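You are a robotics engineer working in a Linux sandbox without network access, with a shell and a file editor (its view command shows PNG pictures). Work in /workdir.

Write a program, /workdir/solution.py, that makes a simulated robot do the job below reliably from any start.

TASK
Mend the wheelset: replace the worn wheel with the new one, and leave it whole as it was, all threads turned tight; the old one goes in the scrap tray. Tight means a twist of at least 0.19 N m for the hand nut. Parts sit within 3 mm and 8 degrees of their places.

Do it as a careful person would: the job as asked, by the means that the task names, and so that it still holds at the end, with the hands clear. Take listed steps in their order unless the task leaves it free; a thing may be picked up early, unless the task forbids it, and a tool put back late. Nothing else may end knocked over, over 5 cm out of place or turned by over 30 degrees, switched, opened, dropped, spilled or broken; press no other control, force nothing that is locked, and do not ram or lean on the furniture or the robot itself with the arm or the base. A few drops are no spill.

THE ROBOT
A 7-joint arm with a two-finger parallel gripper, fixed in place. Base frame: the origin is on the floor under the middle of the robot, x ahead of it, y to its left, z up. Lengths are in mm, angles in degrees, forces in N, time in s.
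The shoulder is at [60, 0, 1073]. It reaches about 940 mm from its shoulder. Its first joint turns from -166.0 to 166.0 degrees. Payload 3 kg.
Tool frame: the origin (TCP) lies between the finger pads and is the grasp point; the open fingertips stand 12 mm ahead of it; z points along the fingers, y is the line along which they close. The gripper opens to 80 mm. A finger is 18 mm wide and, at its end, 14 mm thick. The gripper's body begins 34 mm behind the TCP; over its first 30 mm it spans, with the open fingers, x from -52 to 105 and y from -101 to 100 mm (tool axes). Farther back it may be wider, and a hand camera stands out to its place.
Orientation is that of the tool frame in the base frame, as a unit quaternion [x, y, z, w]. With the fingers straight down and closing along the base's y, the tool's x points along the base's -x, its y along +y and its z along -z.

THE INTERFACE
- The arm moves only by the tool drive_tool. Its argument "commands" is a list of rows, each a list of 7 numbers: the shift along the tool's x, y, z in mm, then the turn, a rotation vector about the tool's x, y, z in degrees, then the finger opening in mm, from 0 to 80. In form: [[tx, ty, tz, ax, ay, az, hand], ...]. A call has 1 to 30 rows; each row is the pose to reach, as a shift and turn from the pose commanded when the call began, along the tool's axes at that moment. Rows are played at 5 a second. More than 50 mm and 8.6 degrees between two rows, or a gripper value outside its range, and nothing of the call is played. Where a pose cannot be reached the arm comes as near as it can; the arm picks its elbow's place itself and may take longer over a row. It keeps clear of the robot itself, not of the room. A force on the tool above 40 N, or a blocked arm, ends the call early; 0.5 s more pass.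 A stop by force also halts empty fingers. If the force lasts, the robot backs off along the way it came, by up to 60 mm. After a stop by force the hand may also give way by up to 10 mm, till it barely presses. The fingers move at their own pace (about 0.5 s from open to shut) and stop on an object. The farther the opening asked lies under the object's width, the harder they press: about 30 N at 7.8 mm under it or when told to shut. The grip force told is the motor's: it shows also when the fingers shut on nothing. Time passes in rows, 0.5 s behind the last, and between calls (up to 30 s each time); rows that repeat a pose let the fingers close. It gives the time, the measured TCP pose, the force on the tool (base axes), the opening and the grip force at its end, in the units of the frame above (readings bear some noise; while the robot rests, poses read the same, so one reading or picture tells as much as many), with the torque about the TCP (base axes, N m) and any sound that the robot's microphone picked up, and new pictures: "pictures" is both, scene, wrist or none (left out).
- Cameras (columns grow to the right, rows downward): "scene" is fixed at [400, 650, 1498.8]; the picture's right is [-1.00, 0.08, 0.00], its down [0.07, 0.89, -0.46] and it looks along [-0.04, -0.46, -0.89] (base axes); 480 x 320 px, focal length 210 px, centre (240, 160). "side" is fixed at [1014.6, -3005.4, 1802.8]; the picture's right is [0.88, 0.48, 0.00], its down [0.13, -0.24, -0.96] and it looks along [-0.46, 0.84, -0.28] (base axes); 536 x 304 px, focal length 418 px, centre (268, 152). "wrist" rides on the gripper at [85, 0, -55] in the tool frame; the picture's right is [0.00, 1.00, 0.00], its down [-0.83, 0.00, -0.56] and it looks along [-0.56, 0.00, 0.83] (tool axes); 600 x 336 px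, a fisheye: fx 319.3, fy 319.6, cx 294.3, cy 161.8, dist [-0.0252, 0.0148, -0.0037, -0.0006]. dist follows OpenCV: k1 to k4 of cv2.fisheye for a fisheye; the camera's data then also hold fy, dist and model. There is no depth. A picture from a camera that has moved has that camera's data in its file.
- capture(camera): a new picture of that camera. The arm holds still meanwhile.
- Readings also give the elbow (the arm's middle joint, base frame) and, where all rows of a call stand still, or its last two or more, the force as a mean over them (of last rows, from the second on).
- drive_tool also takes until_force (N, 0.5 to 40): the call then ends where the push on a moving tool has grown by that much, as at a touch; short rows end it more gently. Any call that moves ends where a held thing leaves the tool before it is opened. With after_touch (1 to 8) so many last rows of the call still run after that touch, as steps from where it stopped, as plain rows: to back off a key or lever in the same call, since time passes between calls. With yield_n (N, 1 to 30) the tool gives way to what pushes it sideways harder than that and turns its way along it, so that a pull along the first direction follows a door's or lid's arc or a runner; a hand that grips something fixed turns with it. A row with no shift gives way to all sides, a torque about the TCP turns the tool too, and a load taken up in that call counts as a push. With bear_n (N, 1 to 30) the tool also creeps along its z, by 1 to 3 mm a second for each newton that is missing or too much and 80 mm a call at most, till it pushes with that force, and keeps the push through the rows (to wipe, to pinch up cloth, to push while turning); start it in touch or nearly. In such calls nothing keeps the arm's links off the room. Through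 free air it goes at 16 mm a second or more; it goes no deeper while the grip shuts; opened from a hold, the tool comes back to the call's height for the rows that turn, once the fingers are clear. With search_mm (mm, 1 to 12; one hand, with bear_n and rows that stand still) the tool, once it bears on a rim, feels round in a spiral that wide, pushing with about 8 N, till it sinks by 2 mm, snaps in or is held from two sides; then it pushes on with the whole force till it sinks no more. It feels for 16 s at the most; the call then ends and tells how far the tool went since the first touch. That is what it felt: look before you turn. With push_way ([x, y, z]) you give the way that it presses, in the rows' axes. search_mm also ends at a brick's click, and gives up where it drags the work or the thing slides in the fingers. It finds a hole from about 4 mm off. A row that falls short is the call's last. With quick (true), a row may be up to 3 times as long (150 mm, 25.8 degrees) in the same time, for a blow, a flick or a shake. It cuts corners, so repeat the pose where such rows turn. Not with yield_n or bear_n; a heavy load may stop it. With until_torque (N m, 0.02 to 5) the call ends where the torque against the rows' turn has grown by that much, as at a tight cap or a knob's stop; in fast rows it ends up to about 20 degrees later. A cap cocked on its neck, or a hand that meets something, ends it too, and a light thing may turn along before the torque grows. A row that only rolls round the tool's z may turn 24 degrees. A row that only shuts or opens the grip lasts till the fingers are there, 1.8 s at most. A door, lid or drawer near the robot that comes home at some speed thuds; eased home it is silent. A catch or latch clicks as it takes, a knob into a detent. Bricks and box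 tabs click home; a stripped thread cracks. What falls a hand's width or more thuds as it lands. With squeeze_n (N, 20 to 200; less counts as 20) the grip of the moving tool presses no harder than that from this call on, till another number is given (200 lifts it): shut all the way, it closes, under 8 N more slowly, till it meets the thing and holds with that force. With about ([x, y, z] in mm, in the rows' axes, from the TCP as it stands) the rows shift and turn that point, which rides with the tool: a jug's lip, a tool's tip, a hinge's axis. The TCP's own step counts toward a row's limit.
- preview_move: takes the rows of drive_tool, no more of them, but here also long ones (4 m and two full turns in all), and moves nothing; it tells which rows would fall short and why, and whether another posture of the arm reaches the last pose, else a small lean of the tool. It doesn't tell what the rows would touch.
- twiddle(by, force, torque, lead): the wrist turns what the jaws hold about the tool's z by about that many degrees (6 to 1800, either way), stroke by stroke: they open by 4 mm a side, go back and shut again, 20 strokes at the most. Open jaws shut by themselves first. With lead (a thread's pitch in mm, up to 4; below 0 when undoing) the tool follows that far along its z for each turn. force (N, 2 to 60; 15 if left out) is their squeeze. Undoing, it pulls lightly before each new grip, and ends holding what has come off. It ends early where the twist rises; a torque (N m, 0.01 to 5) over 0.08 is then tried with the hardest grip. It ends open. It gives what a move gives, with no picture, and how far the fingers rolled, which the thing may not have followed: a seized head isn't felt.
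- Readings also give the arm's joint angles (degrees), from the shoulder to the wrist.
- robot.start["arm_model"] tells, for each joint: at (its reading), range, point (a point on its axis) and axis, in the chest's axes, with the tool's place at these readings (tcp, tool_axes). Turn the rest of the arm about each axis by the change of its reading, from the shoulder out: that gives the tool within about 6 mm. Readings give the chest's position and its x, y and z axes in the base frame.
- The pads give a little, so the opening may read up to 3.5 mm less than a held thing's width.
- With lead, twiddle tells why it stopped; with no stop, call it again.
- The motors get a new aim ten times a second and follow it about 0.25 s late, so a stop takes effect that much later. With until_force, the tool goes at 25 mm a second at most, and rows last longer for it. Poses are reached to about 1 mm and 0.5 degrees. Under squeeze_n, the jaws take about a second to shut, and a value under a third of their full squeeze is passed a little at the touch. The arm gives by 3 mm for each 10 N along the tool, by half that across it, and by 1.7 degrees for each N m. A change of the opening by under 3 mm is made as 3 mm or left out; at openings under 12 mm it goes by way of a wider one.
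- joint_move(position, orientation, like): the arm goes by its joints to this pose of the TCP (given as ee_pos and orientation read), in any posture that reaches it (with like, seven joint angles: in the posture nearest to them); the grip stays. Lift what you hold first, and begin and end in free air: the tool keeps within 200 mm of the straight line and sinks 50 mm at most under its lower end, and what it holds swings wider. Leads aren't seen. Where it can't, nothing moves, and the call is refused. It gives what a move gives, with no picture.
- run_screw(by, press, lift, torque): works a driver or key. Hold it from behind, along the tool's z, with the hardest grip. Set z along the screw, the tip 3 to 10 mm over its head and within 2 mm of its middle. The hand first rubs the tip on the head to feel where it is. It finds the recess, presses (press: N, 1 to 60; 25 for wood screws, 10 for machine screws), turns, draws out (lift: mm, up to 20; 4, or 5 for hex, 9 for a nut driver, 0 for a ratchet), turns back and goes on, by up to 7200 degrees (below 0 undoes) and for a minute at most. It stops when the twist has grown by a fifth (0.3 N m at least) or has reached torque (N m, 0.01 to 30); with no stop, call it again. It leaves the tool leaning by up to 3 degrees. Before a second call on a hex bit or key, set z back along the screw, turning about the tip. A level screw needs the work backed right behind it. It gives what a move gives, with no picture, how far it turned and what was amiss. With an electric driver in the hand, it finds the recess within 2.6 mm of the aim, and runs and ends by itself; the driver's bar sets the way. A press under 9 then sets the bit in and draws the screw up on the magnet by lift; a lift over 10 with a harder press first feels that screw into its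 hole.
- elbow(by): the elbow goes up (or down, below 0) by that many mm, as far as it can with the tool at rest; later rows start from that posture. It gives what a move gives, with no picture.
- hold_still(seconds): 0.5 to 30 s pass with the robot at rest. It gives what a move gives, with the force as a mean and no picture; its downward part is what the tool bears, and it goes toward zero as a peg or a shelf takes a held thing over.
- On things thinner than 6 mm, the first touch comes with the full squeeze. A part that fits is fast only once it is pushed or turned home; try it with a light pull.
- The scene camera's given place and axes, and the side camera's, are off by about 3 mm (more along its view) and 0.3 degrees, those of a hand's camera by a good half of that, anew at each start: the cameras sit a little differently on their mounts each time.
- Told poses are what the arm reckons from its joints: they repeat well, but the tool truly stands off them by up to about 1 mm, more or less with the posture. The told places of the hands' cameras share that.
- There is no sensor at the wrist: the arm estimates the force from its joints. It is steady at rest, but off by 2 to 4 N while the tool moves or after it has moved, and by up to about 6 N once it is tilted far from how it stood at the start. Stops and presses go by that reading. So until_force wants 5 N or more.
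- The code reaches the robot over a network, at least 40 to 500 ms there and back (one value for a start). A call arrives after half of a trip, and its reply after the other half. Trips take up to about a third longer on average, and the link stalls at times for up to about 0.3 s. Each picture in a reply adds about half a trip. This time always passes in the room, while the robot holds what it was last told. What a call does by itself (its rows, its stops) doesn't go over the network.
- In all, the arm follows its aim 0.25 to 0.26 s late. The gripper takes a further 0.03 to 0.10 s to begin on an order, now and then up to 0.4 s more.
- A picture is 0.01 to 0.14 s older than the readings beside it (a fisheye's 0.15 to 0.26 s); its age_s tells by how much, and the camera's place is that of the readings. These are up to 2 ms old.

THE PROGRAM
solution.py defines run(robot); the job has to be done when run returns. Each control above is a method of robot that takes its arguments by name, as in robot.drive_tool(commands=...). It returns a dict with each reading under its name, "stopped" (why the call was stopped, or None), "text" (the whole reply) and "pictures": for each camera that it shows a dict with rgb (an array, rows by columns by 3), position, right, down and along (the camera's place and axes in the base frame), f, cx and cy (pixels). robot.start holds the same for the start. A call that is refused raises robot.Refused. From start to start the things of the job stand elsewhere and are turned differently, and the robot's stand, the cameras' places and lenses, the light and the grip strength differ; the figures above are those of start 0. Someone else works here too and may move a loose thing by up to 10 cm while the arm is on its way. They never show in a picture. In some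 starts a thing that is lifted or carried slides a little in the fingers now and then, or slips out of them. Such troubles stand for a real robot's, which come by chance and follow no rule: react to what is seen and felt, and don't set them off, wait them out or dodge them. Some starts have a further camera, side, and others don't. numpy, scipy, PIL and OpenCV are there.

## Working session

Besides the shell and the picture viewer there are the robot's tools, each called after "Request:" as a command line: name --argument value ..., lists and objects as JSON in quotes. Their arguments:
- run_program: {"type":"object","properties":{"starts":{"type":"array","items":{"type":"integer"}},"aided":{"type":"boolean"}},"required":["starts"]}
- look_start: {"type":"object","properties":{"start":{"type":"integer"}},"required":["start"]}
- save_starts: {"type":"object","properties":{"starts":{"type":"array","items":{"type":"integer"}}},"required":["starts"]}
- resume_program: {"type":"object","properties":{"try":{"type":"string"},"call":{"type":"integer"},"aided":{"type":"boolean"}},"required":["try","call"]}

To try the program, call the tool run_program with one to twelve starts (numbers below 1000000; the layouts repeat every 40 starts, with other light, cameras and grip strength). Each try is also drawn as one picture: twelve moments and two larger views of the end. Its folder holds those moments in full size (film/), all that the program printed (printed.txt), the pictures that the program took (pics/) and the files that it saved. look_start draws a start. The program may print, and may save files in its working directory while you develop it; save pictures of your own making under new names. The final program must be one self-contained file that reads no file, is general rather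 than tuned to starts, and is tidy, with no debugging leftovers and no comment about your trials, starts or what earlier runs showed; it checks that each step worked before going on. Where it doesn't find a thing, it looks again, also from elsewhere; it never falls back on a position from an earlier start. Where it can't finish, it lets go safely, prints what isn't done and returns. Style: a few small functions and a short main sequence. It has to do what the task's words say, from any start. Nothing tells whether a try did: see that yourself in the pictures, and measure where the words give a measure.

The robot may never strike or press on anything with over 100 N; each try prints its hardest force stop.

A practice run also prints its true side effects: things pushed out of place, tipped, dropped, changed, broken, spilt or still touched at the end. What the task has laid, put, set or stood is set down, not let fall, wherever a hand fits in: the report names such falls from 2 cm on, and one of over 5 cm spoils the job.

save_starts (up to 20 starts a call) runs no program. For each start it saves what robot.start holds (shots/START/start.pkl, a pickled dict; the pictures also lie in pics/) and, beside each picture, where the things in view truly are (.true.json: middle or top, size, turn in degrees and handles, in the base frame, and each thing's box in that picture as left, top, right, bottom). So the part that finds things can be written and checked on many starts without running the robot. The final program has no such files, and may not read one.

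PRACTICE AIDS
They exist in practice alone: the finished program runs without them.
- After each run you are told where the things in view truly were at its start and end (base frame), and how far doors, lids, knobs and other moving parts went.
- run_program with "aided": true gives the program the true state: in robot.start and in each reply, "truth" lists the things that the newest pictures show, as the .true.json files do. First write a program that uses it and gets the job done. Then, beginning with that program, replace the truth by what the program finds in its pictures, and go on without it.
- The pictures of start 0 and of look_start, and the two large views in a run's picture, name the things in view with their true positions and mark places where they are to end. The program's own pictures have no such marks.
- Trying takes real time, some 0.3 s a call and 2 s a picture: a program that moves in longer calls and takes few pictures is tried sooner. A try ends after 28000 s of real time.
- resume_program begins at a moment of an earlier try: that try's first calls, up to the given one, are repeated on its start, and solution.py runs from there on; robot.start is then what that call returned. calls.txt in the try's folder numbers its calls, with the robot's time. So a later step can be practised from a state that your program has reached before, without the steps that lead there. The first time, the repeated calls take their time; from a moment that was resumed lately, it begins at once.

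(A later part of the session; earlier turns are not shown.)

```bash
cd /workdir && sed -n 400,760p main.py
```

```text
class Arm:
    """Moves the tool to poses, and notices when it is stopped or loses what it holds."""

    def __init__(self, robot):
        self.robot, self.reading = robot, robot.start
        self.opening = 80
        self.camera = inv(self.tool) @ camera_pose(robot.start["pictures"]["wrist"])
        self.held = None  # the part in the fingers
        self.hold = None  # its pose in the tool frame

    @property
    def tool(self):
        turn = Rotation.from_quat(self.reading["orientation"]).as_rotvec(degrees=True)
        return frame(self.reading["ee_pos"], turn)

    def play(self, rows, **options):
        """Plays rows of shift and turn; tells whether a limit that was asked for ended them."""
        commands = [[*map(float, row), float(self.opening)] for row in rows]
        self.reading = self.robot.drive_tool(commands=commands, **options)
        if self.held and self.reading["gripper_width"] < self.held.width - 8:
            part, self.held = self.held, None
            raise Setback(f"the {part.name} slipped out of the fingers")
        if "out of reach" in self.reading["text"]:
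            raise Setback("the arm fell short of a pose")
        stopped = self.reading["stopped"]
        if stopped and not {"until_force", "until_torque"} & set(options):
            raise Setback(stopped)
        return bool(stopped)

    def rest(self, rows=2, **options):
        self.play(np.zeros((rows, 6)), **options)

    def fingers(self, opening, squeeze=200):
        self.opening, self.held = min(opening, 80), None
        self.rest(1, squeeze_n=squeeze)

    def move(self, goal, speed=150, **options):
        """Goes straight to a pose, swinging the way that the last joint allows."""
        for _ in range(8):
            start = self.tool
            shift = goal[:3, 3] - start[:3, 3]
            around = bearing(goal[:3, 3] - SHOULDER) - bearing(start[:3, 3] - SHOULDER)
            swing = swing_of(goal) - swing_of(start) + (around + 180) % 360 - 180
            tip = turn_of(inv(start) @ goal @ frame(turn=(0, 0, swing)))
            count = 1 + int(max(5 * norm(shift) / speed, (abs(swing) + norm(tip)) / 8.2))
            shares = np.arange(1, count + 1)[:30] / count
            rows = [(*(shift @ start[:3, :3] * share),
                     *turn_of(frame(turn=tip * share) @ frame(turn=(0, 0, -swing * share))))
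                    for share in shares]
            stopped = self.play(rows, **options)
            if stopped or count <= 30:
                return stopped
        raise Setback("the arm makes no headway")

    def face(self, direction):
        """From free air, goes to a high pose in a direction, with the elbow up."""
        pose = hand_pose(SHOULDER + 480 * spokes(direction) + (0, 0, 80))
        try:
            self.reading = self.robot.joint_move(
                position=pose[:3, 3].tolist(), like=[float(direction), *UPRIGHT],
                orientation=Rotation.from_matrix(pose[:3, :3]).as_quat().tolist())
        except self.robot.Refused:
            self.move(pose)

    def settle(self, goal, within=0.35):
        """Corrects what the arm falls short of a nearby pose."""
        for _ in range(4):
            self.rest(1)
            if norm((goal - self.tool)[:2, 3]) < within:
                break
            self.move(goal, 30)

    def rise(self, by, speed=25, **options):
        return self.move(raised(self.tool, by), speed, **options)

    def roll(self, by, advance=0, step=22, **options):
        """Turns about the tool's z: above 0 is clockwise, seen from above."""
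        shares = np.linspace(0, 1, 2 + int(abs(by) / step))[1:]
        return self.play(np.outer(shares, (0, 0, advance, 0, 0, by)), **options)

    def look(self):
        self.rest(pictures="wrist")
        return View(self.reading["pictures"]["wrist"], self)


# ---------------------------------------------------------------- the work place

class Bench:
    """What is known of the work place, and how to get about in it."""

    CELL = 2.5

    def __init__(self, arm, foot):
        self.arm = arm
        self.foot = foot  # where the spindle's axis meets the bench
        self.mounted = {LOWER, WORN, FLANGE, NUT}
        self.last_seen = dict.fromkeys((NUT, FLANGE, WORN, NEW), foot)
        self.balked = []  # grips that the fingers did not get down to
        self.key = None  # bearing of the spindle's key
        self.tray = foot
        self.places = grid(foot, 400, self.CELL)
        self.bare = np.zeros(self.places.shape[:2], bool)
        self.taken = self.bare.copy()

    def seat(self, part):
        return frame(self.foot + (0, 0, part.seat), (0, 0, self.key or 0))

    def on_spindle(self, pose):
        return norm(pose[:2, 3] - self.foot[:2]) < 12

    def solids(self):
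        stack = [(radius, part.seat + bottom, part.seat + top)
                 for part in self.mounted for radius, bottom, top in part.solids]
        return [(10, 0, STUD_TOP), (50, 30, LOWER.seat), *stack]

    def travel(self, goal, height=TRAVEL):
        """Goes up, then across to over the goal."""
        arm, z = self.arm, self.foot[2] + height
        if arm.tool[2, 3] < self.foot[2] + TRAVEL - 5:
            arm.move(at_height(arm.tool, self.foot[2] + TRAVEL), 100)
        goal = at_height(goal, z)
        while norm(wrist_of(goal) - SHOULDER) > WRIST_REACH:
            goal[:3, 3] -= 3 * spokes(bearing(goal[:3, 3] - SHOULDER))
        arm.move(goal)

    def descend(self, goal):
        """Travels to over the goal and comes down to it, the last stretch by feel."""
        self.travel(goal)
        if self.arm.tool[2, 3] > goal[2, 3] + 45:
            self.arm.move(raised(goal, 25), 100)
        if self.arm.move(goal, 25, until_force=10) or norm((goal - self.arm.tool)[:3, 3]) > 5:
            raise Setback("the hand did not get down to its place")

    def survey(self, point, swing=0):
        """Looks at a point from above, and notes where the bench is bare."""
        self.travel(hand_pose(point, swing) @ frame((0 if self.arm.held else 70, 0, 0)), OUTLOOK)
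        view = self.arm.look()
        seen = (view.shows_bench(self.places)
                & (norm((self.places - view.eye)[..., :2], axis=-1) < 400)
                & ~hidden(self.places - self.foot, view.eye - self.foot, self.solids()))
        rgb = view.colours(self.places)
        level, grey = rgb.mean(-1), painted(rgb, STEEL)
        if (seen & grey).any():
            usual = np.percentile(level[seen & grey], 75)
            rough = cv2.morphologyEx(level, cv2.MORPH_GRADIENT, np.ones((3, 3))) > 0.1 * usual
            bare = grey & ~rough & (level > 0.55 * usual)
            self.bare[seen], self.taken[seen] = bare[seen], ~bare[seen]
        return view

    def outlooks(self, point):
        """Views of a point, then of more and more of the bench."""
        for swing in (0, 90, 180, -90):
            yield self.survey(point, swing)
        for offset in 170 * circle(6):
            yield self.survey(self.foot + offset)

    def free_place(self, part):
        """A roomy bare place within easy reach, far enough from the spindle for the hand."""
        bare = cv2.medianBlur(np.uint8(self.bare), 3)
        room = cv2.distanceTransform(np.pad(bare, 1), cv2.DIST_L2, 5)[1:-1, 1:-1] * self.CELL
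        room -= part.solids[0][0]
        away = norm(self.places - self.foot, axis=-1)
        reach = norm((self.places - SHOULDER)[..., :2], axis=-1)
        worth = np.minimum(room, 45) - 0.1 * abs(away - 160) - 0.02 * reach
        worth[(room < 10) | (away < 125) | (reach > 770) | (reach < 420)] = -np.inf
        return None if np.isinf(worth.max()) else self.places.reshape(-1, 3)[worth.argmax()]

    def note(self, part, point, there):
        """Notes that a part has come to lie at a point, or has been taken from it."""
        self.last_seen[part] = point if there else None
        if self.on_spindle(frame(point)):
            self.mounted = self.mounted | {part} if there else self.mounted - {part}
        else:
            self.mounted = self.mounted - {part}
            self.mark(point, part, taken=there)

    def mark(self, point, part, taken):
        covered = norm((self.places - point)[..., :2], axis=-1) < part.solids[0][0] + 5
        self.bare[covered], self.taken[covered] = not taken, taken

    def clutter(self, tool, xs, ys, z):
        """The share of a patch of the hand that is over something other than bare bench."""
        points = apply(tool, [(x, y, z) for x in xs for y in ys])
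        cells = np.rint((points - self.places[0, 0]) / self.CELL).astype(int)
        cells = cells.clip(0, len(self.taken) - 1)
        return self.taken[cells[:, 1], cells[:, 0]].mean()

    def easiest(self, tools, extra=lambda tool: 0):
        """Of several tool poses, the one that is in reach, most upright and most in the clear."""
        stack = np.vstack([self.foot + radius * circle(24) + (0, 0, z)
                           for radius, bottom, top in self.solids()
                           for z in np.linspace(bottom, top, 2 + int((top - bottom) / 20))])
        corners = np.array([(x, y, box[1, 2]) for box in HAND_BOXES
                            for x in box[:, 0] for y in box[:, 1]])

        def cost(tool):
            swing = swing_of(tool)
            if norm(wrist_of(tool) - SHOULDER) > WRIST_REACH or not SWING[0] <= swing <= SWING[1]:
                return np.inf
            close = max(25 - clearance(tool, stack), 0)
            low = max(self.foot[2] + 30 - apply(tool, corners)[:, 2].min(), 0)
            if close > 22 or low > 26:
                return np.inf
            crowding = (self.clutter(tool, (-45, 0, 45), range(-110, 111, 20), -34)
                        + self.clutter(tool, (80, 95, 110), (-25, 0, 25), -34))
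            return (close + 3 * low + (8 + 10 * low) * crowding + 2 * tilt_of(tool)
                    + 0.03 * abs(swing - present) + extra(tool))

        present = swing_of(self.arm.tool)
        costs = [cost(tool) for tool in tools]
        if np.isinf(min(costs)):
            raise Setback("the hand has no room or reach there")
        return tools[np.argmin(costs)]


# ---------------------------------------------------------------- finding things

def sight_nut(arm):
    """The pose of the nut on its spindle, as first seen from above."""
    views = [View(picture) for name, picture in arm.robot.start["pictures"].items()
             if name != "side"]
    for direction in (None, 0, 45, 90, -45, -90):
        if direction is not None:
            arm.face(direction)
            views = [arm.look(), View(arm.robot.capture(camera="scene")["pictures"]["scene"])]
        for foot in spot_spindles(views):
            arm.face(bearing(foot - SHOULDER))
            arm.move(hand_pose(foot - 60 * spokes(bearing(foot - SHOULDER)) + (0, 0, 320)))
            view = arm.look()
            guesses = map(frame, spot_part(view, NUT, foot + (0, 0, NUT.seat), 60))
            nut = measure(view, NUT, guesses, (10, 10, 10, 0.1, 0.1))
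            if nut is not None and any(norm((seen - nut[:3, 3])[:2]) < 25
                                       for seen in spot_spindles([view])):
                return nut
    raise Setback("the wheel set was not found")


def find_spindle(arm):
    """Finds the spindle's foot, and the error of the hand camera's mount along with it."""
    def nut_from(tool, nut):
        arm.move(tool, 80)
        view = arm.look()
        guesses = map(frame, [nut, *spot_part(view, NUT, nut, 20)])
        pose = measure(view, NUT, guesses, (10, 10, 10, 0.1, 0.1))
        if pose is None:
            raise Setback("the hand nut was not made out from close by")
        return pose[:3, 3]

    arm.fingers(80)
    nut, top = sight_nut(arm)[:3, 3], NUT.face[1] + FINGERTIP
    for gap in (50, 8):
        nut = nut_from(hand_pose(nut + (0, 0, top + gap)), nut)
    arm.fingers(0)
    if not arm.move(hand_pose(nut + (0, 0, top - 10)), 8, until_force=6):
        raise Setback("the hand nut was not felt where it was seen")
    felt = arm.tool[2, 3] - top
    arm.rise(8)
    arm.fingers(80)
    sightings, mounts = [], []
    for swing in (165, 75, -15, -105):
        grip = hand_pose(np.append(nut[:2], felt + NUT.grip + FINGERTIP + 3), swing)
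        sightings.append(nut_from(grip, nut))
        mounts.append(np.hstack([np.eye(2), -arm.tool[:2, :2]]))
    sightings = np.array(sightings)
    solution = np.linalg.lstsq(np.vstack(mounts), sightings[:, :2].ravel(), rcond=None)[0]
    arm.camera[:3, 3] += np.append(solution[2:], sightings[:, 2].mean() - felt)
    return np.append(solution[:2], felt - NUT.seat)


def find_room(bench, part):
    """A free place to put a part down; looks about if none is known."""
    views = bench.outlooks(bench.foot)
    while (place := bench.free_place(part)) is None:
        if next(views, None) is None:
            raise Setback(f"there is no free place for the {part.name}")
    return place


def find_tray(bench):
    """Finds the scrap tray, and gives the view that shows it."""
    for view in bench.outlooks(bench.tray):
        tray = spot_tray(view, bench.foot, 300)
        if tray is not None:
            bench.tray = tray
            return view
    raise Setback("the scrap tray was not found")


def find_key(bench):
    """Finds the key on the bare spindle, and measures its bearing from straight in front."""
    def key_from(swing):
        bench.arm.move(hand_pose(bench.foot + (0, 0, STUD_TOP + 25), swing))
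        pose = measure(bench.arm.look(), LOWER, [bench.seat(LOWER)], (5, 5, 1.5, 0.5, 0.5), True)
        return None if pose is None else bearing(pose[:3, 0])

    bench.travel(hand_pose(bench.foot))
    for swing in (0, 90, 180, -90):
        rough = key_from(swing)
        if rough is not None:
            facing = (rough - bearing(SHOULDER - bench.foot) + 135) % 360 - 135
            key = key_from(np.clip(facing, *SWING))
            if key is not None and spokes(key) @ spokes(rough) > 0.9:
                bench.key = key
                return
    raise Setback("the spindle's key was not found")


def see(bench, view, part, near, within):
    """The part's pose, on the spindle or lying near a point, or None."""
    if norm((near - bench.foot)[:2]) < within + 15:
        guesses = [raised(bench.seat(part), up) for up in range(0, int(STUD_TOP - part.seat), 5)]
        pose = measure(view, replace(part, keyed=False), guesses, (1, 1, 4, 0.7, 0.7), mounted=True)
        if pose is not None:
            return pose
    guesses = [frame(spot) for spot in spot_part(view, part, near, within)]
    level = measure(view, part, guesses, (5, 5, 1.5, 0.5, 0.5))
    if level is None:
        tilted = [guess @ frame((0, 0, 5), turn) for guess in guesses for turn in 12 * circle(6)]
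        return measure(view, part, guesses + tilted, (5, 5, 8, 8, 8))
    return level


def locate(bench, part):
    """The part's pose, or None. Two viewpoints must agree, so that no picture passes for it."""
    if bench.last_seen[part] is None:  # it was lost from the hand
        bench.last_seen[part] = bench.arm.tool[:3, 3]
    near = np.append(bench.last_seen[part][:2], bench.foot[2])
    for count, view in enumerate(bench.outlooks(near)):
        first = see(bench, view, part, near, 240 if count < 4 else 340)
        if first is not None:
            bench.travel(hand_pose(first[:3, 3], swing_of(bench.arm.tool)))
            second = see(bench, bench.arm.look(), part, first[:3, 3], 15)
            if second is not None and norm((second - first)[:2, 3]) < 5:
                return second
    return None


def check_hold(arm):
    """Measures how the held part lies in the fingers now, and gives the view."""
    view, tool = arm.look(), arm.tool
    axis = arm.hold[:3, 2]
    hold = frame(arm.hold[:3, 3] * (1, 0, 1), (0, np.degrees(np.arctan2(axis[0], axis[2])), 0))
    slides = [(0, 0, 0), (0, 0, 4), (4, 0, 0), (-4, 0, 0), (4, 0, 4), (-4, 0, 4), (0, 0, 8)]
    guesses = [tool @ frame(slide) @ hold for slide in slides]
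    pose = measure(view, arm.held, guesses, (3, 0.3, 3, 0.2, 3))
    if pose is not None:
        arm.hold = inv(tool) @ pose
    return view


# ---------------------------------------------------------------- taking and putting down

def grip_pose(part, pose, swing, lean):
    """The tool pose that holds the part with the very ends of the fingers."""
    lowest = 9 * abs(np.sin(np.radians(lean))) + 3 * np.cos(np.radians(lean))
    point = apply(pose, (0, 0, part.grip + lowest))
    return hand_pose(point, swing, lean) @ frame((0, 0, 3 - FINGERTIP))


def fits_as_held(bench, part, hold):
    """Whether a part held like this can be brought onto the spindle."""
```

```bash
cd /workdir && sed -n 760,1112p main.py; cat debug.py
```

```text
    """Whether a part held like this can be brought onto the spindle."""
    tool = bench.seat(part) @ inv(hold)
    return tilt_of(tool) < 11 and (not part.keyed or SWING[0] <= swing_of(tool) <= SWING[1])


def plan_grip(bench, part, pose, leans):
    def extra(tool):
        beside = part.width / 2 + np.array([12, 18, 24])
        repeats = sum(norm((tool - old)[:3, 3]) < 15 and abs(tool[:3, 1] @ old[:3, 1]) > 0.94
                      for old in bench.balked)
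        return (20 * (not fits_as_held(bench, part, inv(tool) @ pose)) + 15 * repeats
                + 150 * abs(tool[:3, 1] @ pose[:3, 2])
                + 60 * bench.clutter(tool, (-10, 0, 10), (*beside, *-beside), FINGERTIP))

    if bench.on_spindle(pose):
        proud = pose[2, 3] - bench.seat(part)[2, 3]
        return grip_pose(part, raised(bench.seat(part), proud if proud > 5 else 0), 0, 0)
    return bench.easiest([grip_pose(part, pose, swing, lean) for lean in leans
                          for swing in range(SWING[0] + 5, SWING[1], 5)], extra)


def approach(bench, part, leans):
    """Brings the open hand over the part, until it is seen to lie still: its pose and the grip."""
    for _ in range(6):
        pose = locate(bench, part)
        if pose is None:
            raise Missing(f"the {part.name} was not found")
        bench.note(part, pose[:3, 3], there=True)
        grip = plan_grip(bench, part, pose, leans)
        bench.descend(raised(grip, 35))
        before, now = (see(bench, bench.arm.look(), part, pose[:3, 3], 15) for _ in range(2))
        if before is not None and now is not None and norm((now - before)[:3, 3]) < 1:
            return now, grip if bench.on_spindle(now) else frame((now - pose)[:3, 3]) @ grip
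    raise Setback(f"the {part.name} does not stay where it was seen")


def take(bench, part, leans=range(-33, 34, 3)):
    """Picks the part up from the bench, or takes it off the spindle."""
    arm = bench.arm
    arm.fingers(80)
    pose, grip = approach(bench, part, leans)
    arm.opening = part.width + 18
    arm.move(raised(grip, 28), 50)
    arm.move(raised(grip, 4), 25, until_force=7)
    now = see(bench, arm.look(), part, pose[:3, 3], 10)
    if now is None or norm((now - pose)[:3, 3]) > 3 or arm.tool[2, 3] > grip[2, 3] + 7:
        bench.balked.append(grip)
        raise Setback(f"the fingers did not get around the {part.name}")
    arm.move(grip, 10, until_force=6)
    arm.fingers(0)
    if abs(arm.reading["gripper_width"] - part.width) > 4:
        raise Setback(f"the fingers missed the {part.name}")
    arm.held, arm.hold = part, inv(arm.tool) @ now
    if bench.on_spindle(pose):
        draw_off(bench)
    else:
        arm.rise(15)
    bench.note(part, now[:3, 3], there=False)


def draw_off(bench):
    arm = bench.arm
    if arm.held is NUT:
        unscrew(bench)
    for _ in range(4):
        if not arm.rise(bench.foot[2] + STUD_TOP + 5 - (arm.tool @ arm.hold)[2, 3], until_force=15):
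            return
        wiggle(arm, -2, 1, 3)
    raise Setback(f"the {arm.held.name} sticks on the spindle")


def plan_put(bench, place, tilts=(0,)):
    """The tool pose that stands the held part at a place, tilted only if reach demands it."""
    sideways = spokes(bearing(place - SHOULDER) - 90)
    radius = bench.arm.held.solids[0][0]
    return bench.easiest([raised(frame(place, sideways * tilt), radius * np.sin(np.radians(tilt)))
                          @ frame(turn=(0, 0, yaw)) @ inv(bench.arm.hold)
                          for tilt in tilts for yaw in range(0, 360, 5)],
                         lambda tool: 3 * tilt_of(tool @ bench.arm.hold))


def set_down(bench, place):
    """Lowers the held part onto the place, and lets go if it is felt to stand there."""
    arm, part = bench.arm, bench.arm.held
    pose = arm.tool @ arm.hold
    dip = part.solids[0][0] * np.sin(np.radians(tilt_of(pose)))
    goal = frame(place - pose[:3, 3] + (0, 0, dip)) @ arm.tool
    arm.move(at_height(goal, arm.tool[2, 3]), 50)
    if not arm.move(raised(goal, 8), 25, until_force=7):
        arm.move(raised(goal, -9), 10, until_force=7)
    stands = -dip - 5 < arm.tool[2, 3] - goal[2, 3] < 6
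    if stands:
        arm.fingers(part.width + 18)
        bench.note(part, place, there=True)
    arm.rise(30, 60)
    return stands


def park(bench):
    """Puts the held part on a free place of the bench."""
    part = bench.arm.held
    for _ in range(3):
        place = find_room(bench, part)
        bench.descend(raised(plan_put(bench, place), 35))
        check_hold(bench.arm)
        if set_down(bench, place):
            return
        bench.mark(place, part, taken=True)
    raise Setback(f"the {part.name} did not come to stand on the bench")


def tip_over(bench):
    """Pushes the nut over onto its hub if it stands on its edge, and tells whether it did."""
    arm, places = bench.arm, bench.places + (0, 0, 30)
    votes = paint_votes(bench.survey(bench.last_seen[NUT]), places, bench.CELL, 4, 0, DEEP_RED)
    for spot in peaks(votes * (norm(places - SHOULDER, axis=-1) < 850), places, 0.9):
        bench.travel(hand_pose(spot), OUTLOOK)
        pose = spot_edgewise(arm.look(), spot)
        if pose is not None:
            tool = bench.easiest([hand_pose(pose[:3, 3] + (0, 0, FINGERTIP + 3), swing)
                                  for swing in range(*SWING, 5)])
            arm.fingers(0)
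            bench.descend(frame(-32 * pose[:3, 0]) @ tool)
            arm.move(frame(22 * pose[:3, 0]) @ tool, 20, until_force=10)
            bench.last_seen[NUT] = spot
            return True
    return False


def turn_over(bench):
    """Rights the upturned nut: stands it on its edge, past the tipping point, and lets go."""
    bench.last_seen[UPTURNED] = bench.last_seen[NUT]
    take(bench, UPTURNED)
    park(bench)
    place = bench.last_seen[UPTURNED]
    take(bench, UPTURNED, leans=[-42])
    tools = [hand_pose(place + (0, 0, 33), swing, 30) for swing in range(*SWING, 5)]
    bench.descend(raised(bench.easiest(tools), 35))
    if not set_down(bench, place):
        raise Setback("the upturned nut did not come to stand on its edge")
    bench.last_seen[NUT] = place


def fetch(bench, part):
    """Sees to it that the part is in the fingers, right side up."""
    try:
        if bench.arm.held is not part:
            take(bench, part)
    except Missing:
        if part is not NUT:
            raise
        if not tip_over(bench):
            turn_over(bench)
        take(bench, part)


def lay_in_tray(bench):
    """Lays the held wheel in the tray, following the tray if it has been moved."""
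    for _ in range(3):
        floor = bench.tray + (0, 0, TRAY_FLOOR)
        bench.descend(raised(plan_put(bench, floor, range(0, 21, 2)), 35))
        tray = spot_tray(check_hold(bench.arm), bench.tray, 110)
        if tray is not None and norm(tray - bench.tray) > 12:
            bench.tray = tray
        elif set_down(bench, floor):
            return
    raise Setback("the worn wheel did not come to lie in the tray")


# ---------------------------------------------------------------- on and off the spindle

def wiggle(arm, press, radius, twist):
    """Leans on the arm's springiness along the spindle while circling and twisting to and fro."""
    shares = np.linspace(0, 1, 28)
    shifts = radius * np.sqrt(shares)[:, None] * spokes(shares * 1080) - (0, 0, press)
    turns = np.outer(twist * np.sin(shares * 2 * np.pi), (0, 0, 1))
    axes = arm.tool[:3, :3]
    arm.play([*np.hstack([shifts @ axes, turns @ axes]), (*(shifts[0] @ axes), 0, 0, 0)])


def slide_on(bench, swing, short=0):
    """Slides the held part down the spindle, to its seat or so much short of it."""
    arm, part = bench.arm, bench.arm.held

    def goal():
        seat = raised(bench.seat(part), short)
        if not part.keyed:
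            seat = seat @ frame(turn=(0, 0, swing - swing_of(seat @ inv(arm.hold))))
        return seat @ inv(arm.hold)

    entry = STUD_TOP - part.seat - short
    for _ in range(3):
        if not fits_as_held(bench, part, arm.hold):
            raise Setback(f"the {part.name} needs another grip")
        bench.travel(frame((goal() - arm.tool)[:3, 3]) @ arm.tool)
        arm.move(raised(goal(), entry + 12), 50)
        check_hold(arm)
        arm.move(raised(goal(), entry + 3), 25)
        arm.settle(raised(goal(), entry + 3))
        for radius in (1.5, 2, 3, None):
            arm.move(raised(goal(), -5), 12, until_force=9)
            if arm.tool[2, 3] < goal()[2, 3] + 2.5:
                return
            if radius:
                wiggle(arm, 2.5, radius, 4 * radius * part.keyed)
        draw_off(bench)
    raise Setback(f"the {part.name} does not go onto the spindle")


def check_seated(bench, part):
    bench.arm.fingers(80)
    bench.arm.rise(35, 60)
    bench.note(part, bench.foot, there=True)
    pose = see(bench, bench.arm.look(), part, bench.foot, 10)
    if pose is None or norm((pose - bench.seat(part))[:3, 3]) > 2.5 or tilt_of(pose) > 4:
        raise Setback(f"the {part.name} is not seated")


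def comes_up(arm):
    """Pulls lightly on the nut and tells whether it followed."""
    before = arm.tool[2, 3]
    arm.rise(5.5)
    followed = arm.tool[2, 3] - before > 2
    if not followed:
        arm.rise(-5.5)
    return followed


def regrip_nut(bench, swing, squeeze):
    arm = bench.arm
    lowest = grip_pose(NUT, bench.seat(NUT), swing, 0)
    goal = at_height(lowest, max(lowest[2, 3], arm.tool[2, 3]))
    arm.fingers(NUT.width + 14)
    arm.roll(swing_of(arm.tool) - swing)
    arm.move(goal)
    arm.fingers(0, squeeze)


def unscrew(bench):
    """Undoes the gripped nut stroke by stroke until it lifts."""
    arm = bench.arm
    for _ in range(16):
        if comes_up(arm):
            arm.held = NUT
            return
        regrip_nut(bench, STROKE_START - STROKE, 200)
        arm.roll(-STROKE, -PITCH * STROKE / 360)
    raise Setback("the hand nut does not come off")


def screw_stroke(arm):
    """Turns the gripped nut down by a stroke, and tells whether it met resistance."""
    arm.rise(-1.2)
    return arm.roll(STROKE, PITCH * STROKE / 360, 12, until_torque=SNUG)


def tighten(arm):
    """Twists on in small steps, and tells whether the nut stands the twist that is wanted."""
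    arm.fingers(NUT.width + 14)
    idle = max(arm.reading["wrist_torque"][2], 0)
    arm.fingers(0)
    for _ in range(22):
        arm.roll(0.8)
        if arm.reading["wrist_torque"][2] - idle > TIGHT:
            return True
    return False


def screw_on(bench):
    """Starts the held nut on its thread and turns it tight; a light grip limits the twist."""
    arm = bench.arm
    slide_on(bench, STROKE_START, THREAD)
    seated = arm.tool[2, 3] - THREAD
    screw_stroke(arm)
    if comes_up(arm):
        raise Setback("the hand nut did not take its thread")
    for _ in range(16):
        regrip_nut(bench, STROKE_START, 22)
        if screw_stroke(arm) and arm.tool[2, 3] < seated + 6 and tighten(arm):
            return
    raise Setback("the hand nut does not turn tight")


# ---------------------------------------------------------------- the job

def let_go(bench):
    """Frees the hand without letting anything fall, and lifts it clear."""
    arm = bench.arm
    for _ in range(3):
        try:
            if arm.held and bench.on_spindle(arm.tool):
                draw_off(bench)
            if arm.held:
                park(bench)
            arm.fingers(arm.reading["gripper_width"] + 15)
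            bench.travel(arm.tool, OUTLOOK)
            return arm.face(bearing(bench.foot - SHOULDER))
        except Setback as setback:
            print("while letting go:", setback)


def take_off(bench, part):
    fetch(bench, part)
    park(bench)


def scrap(bench, part):
    if not bench.arm.held:
        find_tray(bench)
    fetch(bench, part)
    lay_in_tray(bench)
    view = find_tray(bench)
    if not spot_part(view, part, bench.tray + (0, 0, TRAY_FLOOR), 18):
        raise Setback(f"the {part.name} is not seen in the tray")


def put_on(bench, part):
    if part.keyed and bench.key is None:
        find_key(bench)
    fetch(bench, part)
    if part is NUT:
        screw_on(bench)
    else:
        slide_on(bench, np.clip(swing_of(bench.arm.tool), -90, 180))
    check_seated(bench, part)


def persist(step, recover):
    """Does a step, beginning anew after a setback."""
    for _ in range(7):
        try:
            return step()
        except Setback as setback:
            print("setback:", setback)
            recover()
    raise Setback("too many setbacks")


def run(robot):
    arm, bench = Arm(robot), None
    steps = [(take_off, NUT), (take_off, FLANGE), (scrap, WORN),
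             (put_on, NEW), (put_on, FLANGE), (put_on, NUT)]
    try:
        bench = Bench(arm, persist(partial(find_spindle, arm), partial(arm.rise, 120, 100)))
        for step, part in list(steps):
            persist(partial(step, bench, part), partial(let_go, bench))
            steps.pop(0)
        print("the wheel set is mended")
    except (Setback, robot.Refused) as reason:
        left = [f"{step.__name__.replace('_', ' ')} the {part.name}" for step, part in steps]
        print(f"stopped: {reason}; not done:", ", ".join(left))
    if bench:
        let_go(bench)


# ======== practice wrapper
np.set_printoptions(suppress=True, precision=2, linewidth=200)
import time as _time
_S = {}
def _t(): return f"{_S['arm'].reading['clock']:6.1f}" if 'arm' in _S else ''
def _d(p): return 'None' if p is None else f"{p[:3,3]} tilt {tilt_of(p):.1f} x {bearing(p[:3,0]):.1f}"
_play = Arm.play
def play(self, rows, **o):
    _S['arm'] = self
    try: return _play(self, rows, **o)
    finally:
        l = self.reading; _S['n'] = _S.get('n', 0) + 1
        known = ('clock','ee_pos','orientation','ft_force','mean force','wrist_torque','gripper_width','grip_force','joint','elbow','chest','picture')
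        extra = [x[:110] for x in l['text'].split('\n') if not x.startswith(known)]
        _log.write(f"{_t()} #{_S['n']} rows {len(rows)} {o} p {l['ee_pos']} sw {swing_of(self.tool):.1f} tilt {tilt_of(self.tool):.1f} F {l['ft_force']} Tz {l['wrist_torque'][2]} w {l['gripper_width']} g {l['grip_force']} j {np.int32(l['joint angles'])} {extra or ''}\n"); _log.flush()
Arm.play = play
_log = open('log.txt', 'w')
_print = print
def print(*a):
    _print(_t(), *a); _print(_t(), 'PRINT', *a, file=_log, flush=True)
def note(*a): _print(_t(), *a, file=_log, flush=True)
_fit = fit_edges
def fit_edges(*a):
    r = _fit(*a); _S.setdefault('sh', []).append(round(float(r[1]), 2)); return r
_measure = measure
def measure(view, part, *a, **k):
    _S['sh'] = []
    p = _measure(view, part, *a, **k)
    tr = [t for t in _S['arm'].reading.get('truth', []) if t['name'] == part.name]
    s = ''
    if tr:
        t = tr[0]; s = f"TRUE {t['centre']} tilt {t['tilt']} key {(t['yaw'] + 90) % 360 - 180}"
        if p is not None:
            s += f" ERR {apply(p, (0, 0, t['size'][2] / 2)) - t['centre']} {tilt_of(p) - t['tilt']:.1f}"
            if part.keyed: s += f" KEYERR {(bearing(p[:3,0]) - t['yaw'] + 270) % 360 - 180:.1f}"
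    note('  MEASURE', part.name, 'held' if _S['arm'].held else '', _S['sh'], _d(p), s)
    return p
def _wrap(name):
    f = globals()[name]
    def g(*a, **k):
        note('>>', name, *[x.name for x in a if isinstance(x, Part)])
        r = f(*a, **k)
        if name == 'check_hold': note('  HOLD', a[0].hold[:3, 3], 'axis', np.degrees(a[0].hold[:2, 2]), 'yaw', round(bearing(a[0].hold[:3, 0]), 1))
        if name == 'find_spindle': note('  FOOT', r, 'shift', a[0].camera[:3,3])
        if name == 'find_key': note('  KEY', a[0].key)
        if name in ('spot_tray', 'spot_edgewise', 'tighten', 'set_down', 'find_room', 'is_scrapped', 'spot_spindles'): note('  ->', name, r)
        if name in ('plan_grip', 'plan_put'): note('  PLAN', r[:3, 3], 'swing', round(swing_of(r)), 'tilt', round(tilt_of(r), 1))
        return r
    globals()[name] = g
for _n in 'find_spindle spot_spindles spot_tray find_key locate check_hold plan_grip plan_put take draw_off set_down park lay_in_tray tip_over spot_edgewise turn_over wiggle slide_on check_seated unscrew tighten find_room screw_on let_go'.split(): _wrap(_n)

import pickle as _pk
_look = Arm.look
_views = []
def look(self):
    v = _look(self)
    _views.append(dict(clock=self.reading['clock'], ee_pos=self.reading['ee_pos'], orientation=self.reading['orientation'], gripper_width=self.reading['gripper_width'], camera=self.camera.copy(), held=self.held and self.held.name, hold=self.hold, truth=self.reading.get('truth'), position=v.picture['position']))
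    _pk.dump(_views, open('views.pkl', 'wb')); note('  VIEW', len(_views) - 1)
    return v
Arm.look = look

_face = Arm.face
def face(self, d):
    _S['arm'] = self
    _face(self, d); note('  FACE', round(d), self.reading['ee_pos'], np.int32(self.reading['joint angles']), self.reading['stopped'])
Arm.face = face
_play3 = Arm.play
def play3(self, rows, **o):
    if _S.get('n', 0) > 1300: raise SystemExit('too long')
    return _play3(self, rows, **o)
Arm.play = play3
```

```bash
cd /workdir && cp main.py main_v5.py && cp main.py solution.py && awk 'length>100' solution.py | wc -l && python3 -m pyflakes solution.py 2>&1 | head; python3 -c "import solution"
```

```text
0
python3.13: No module named pyflakes
```

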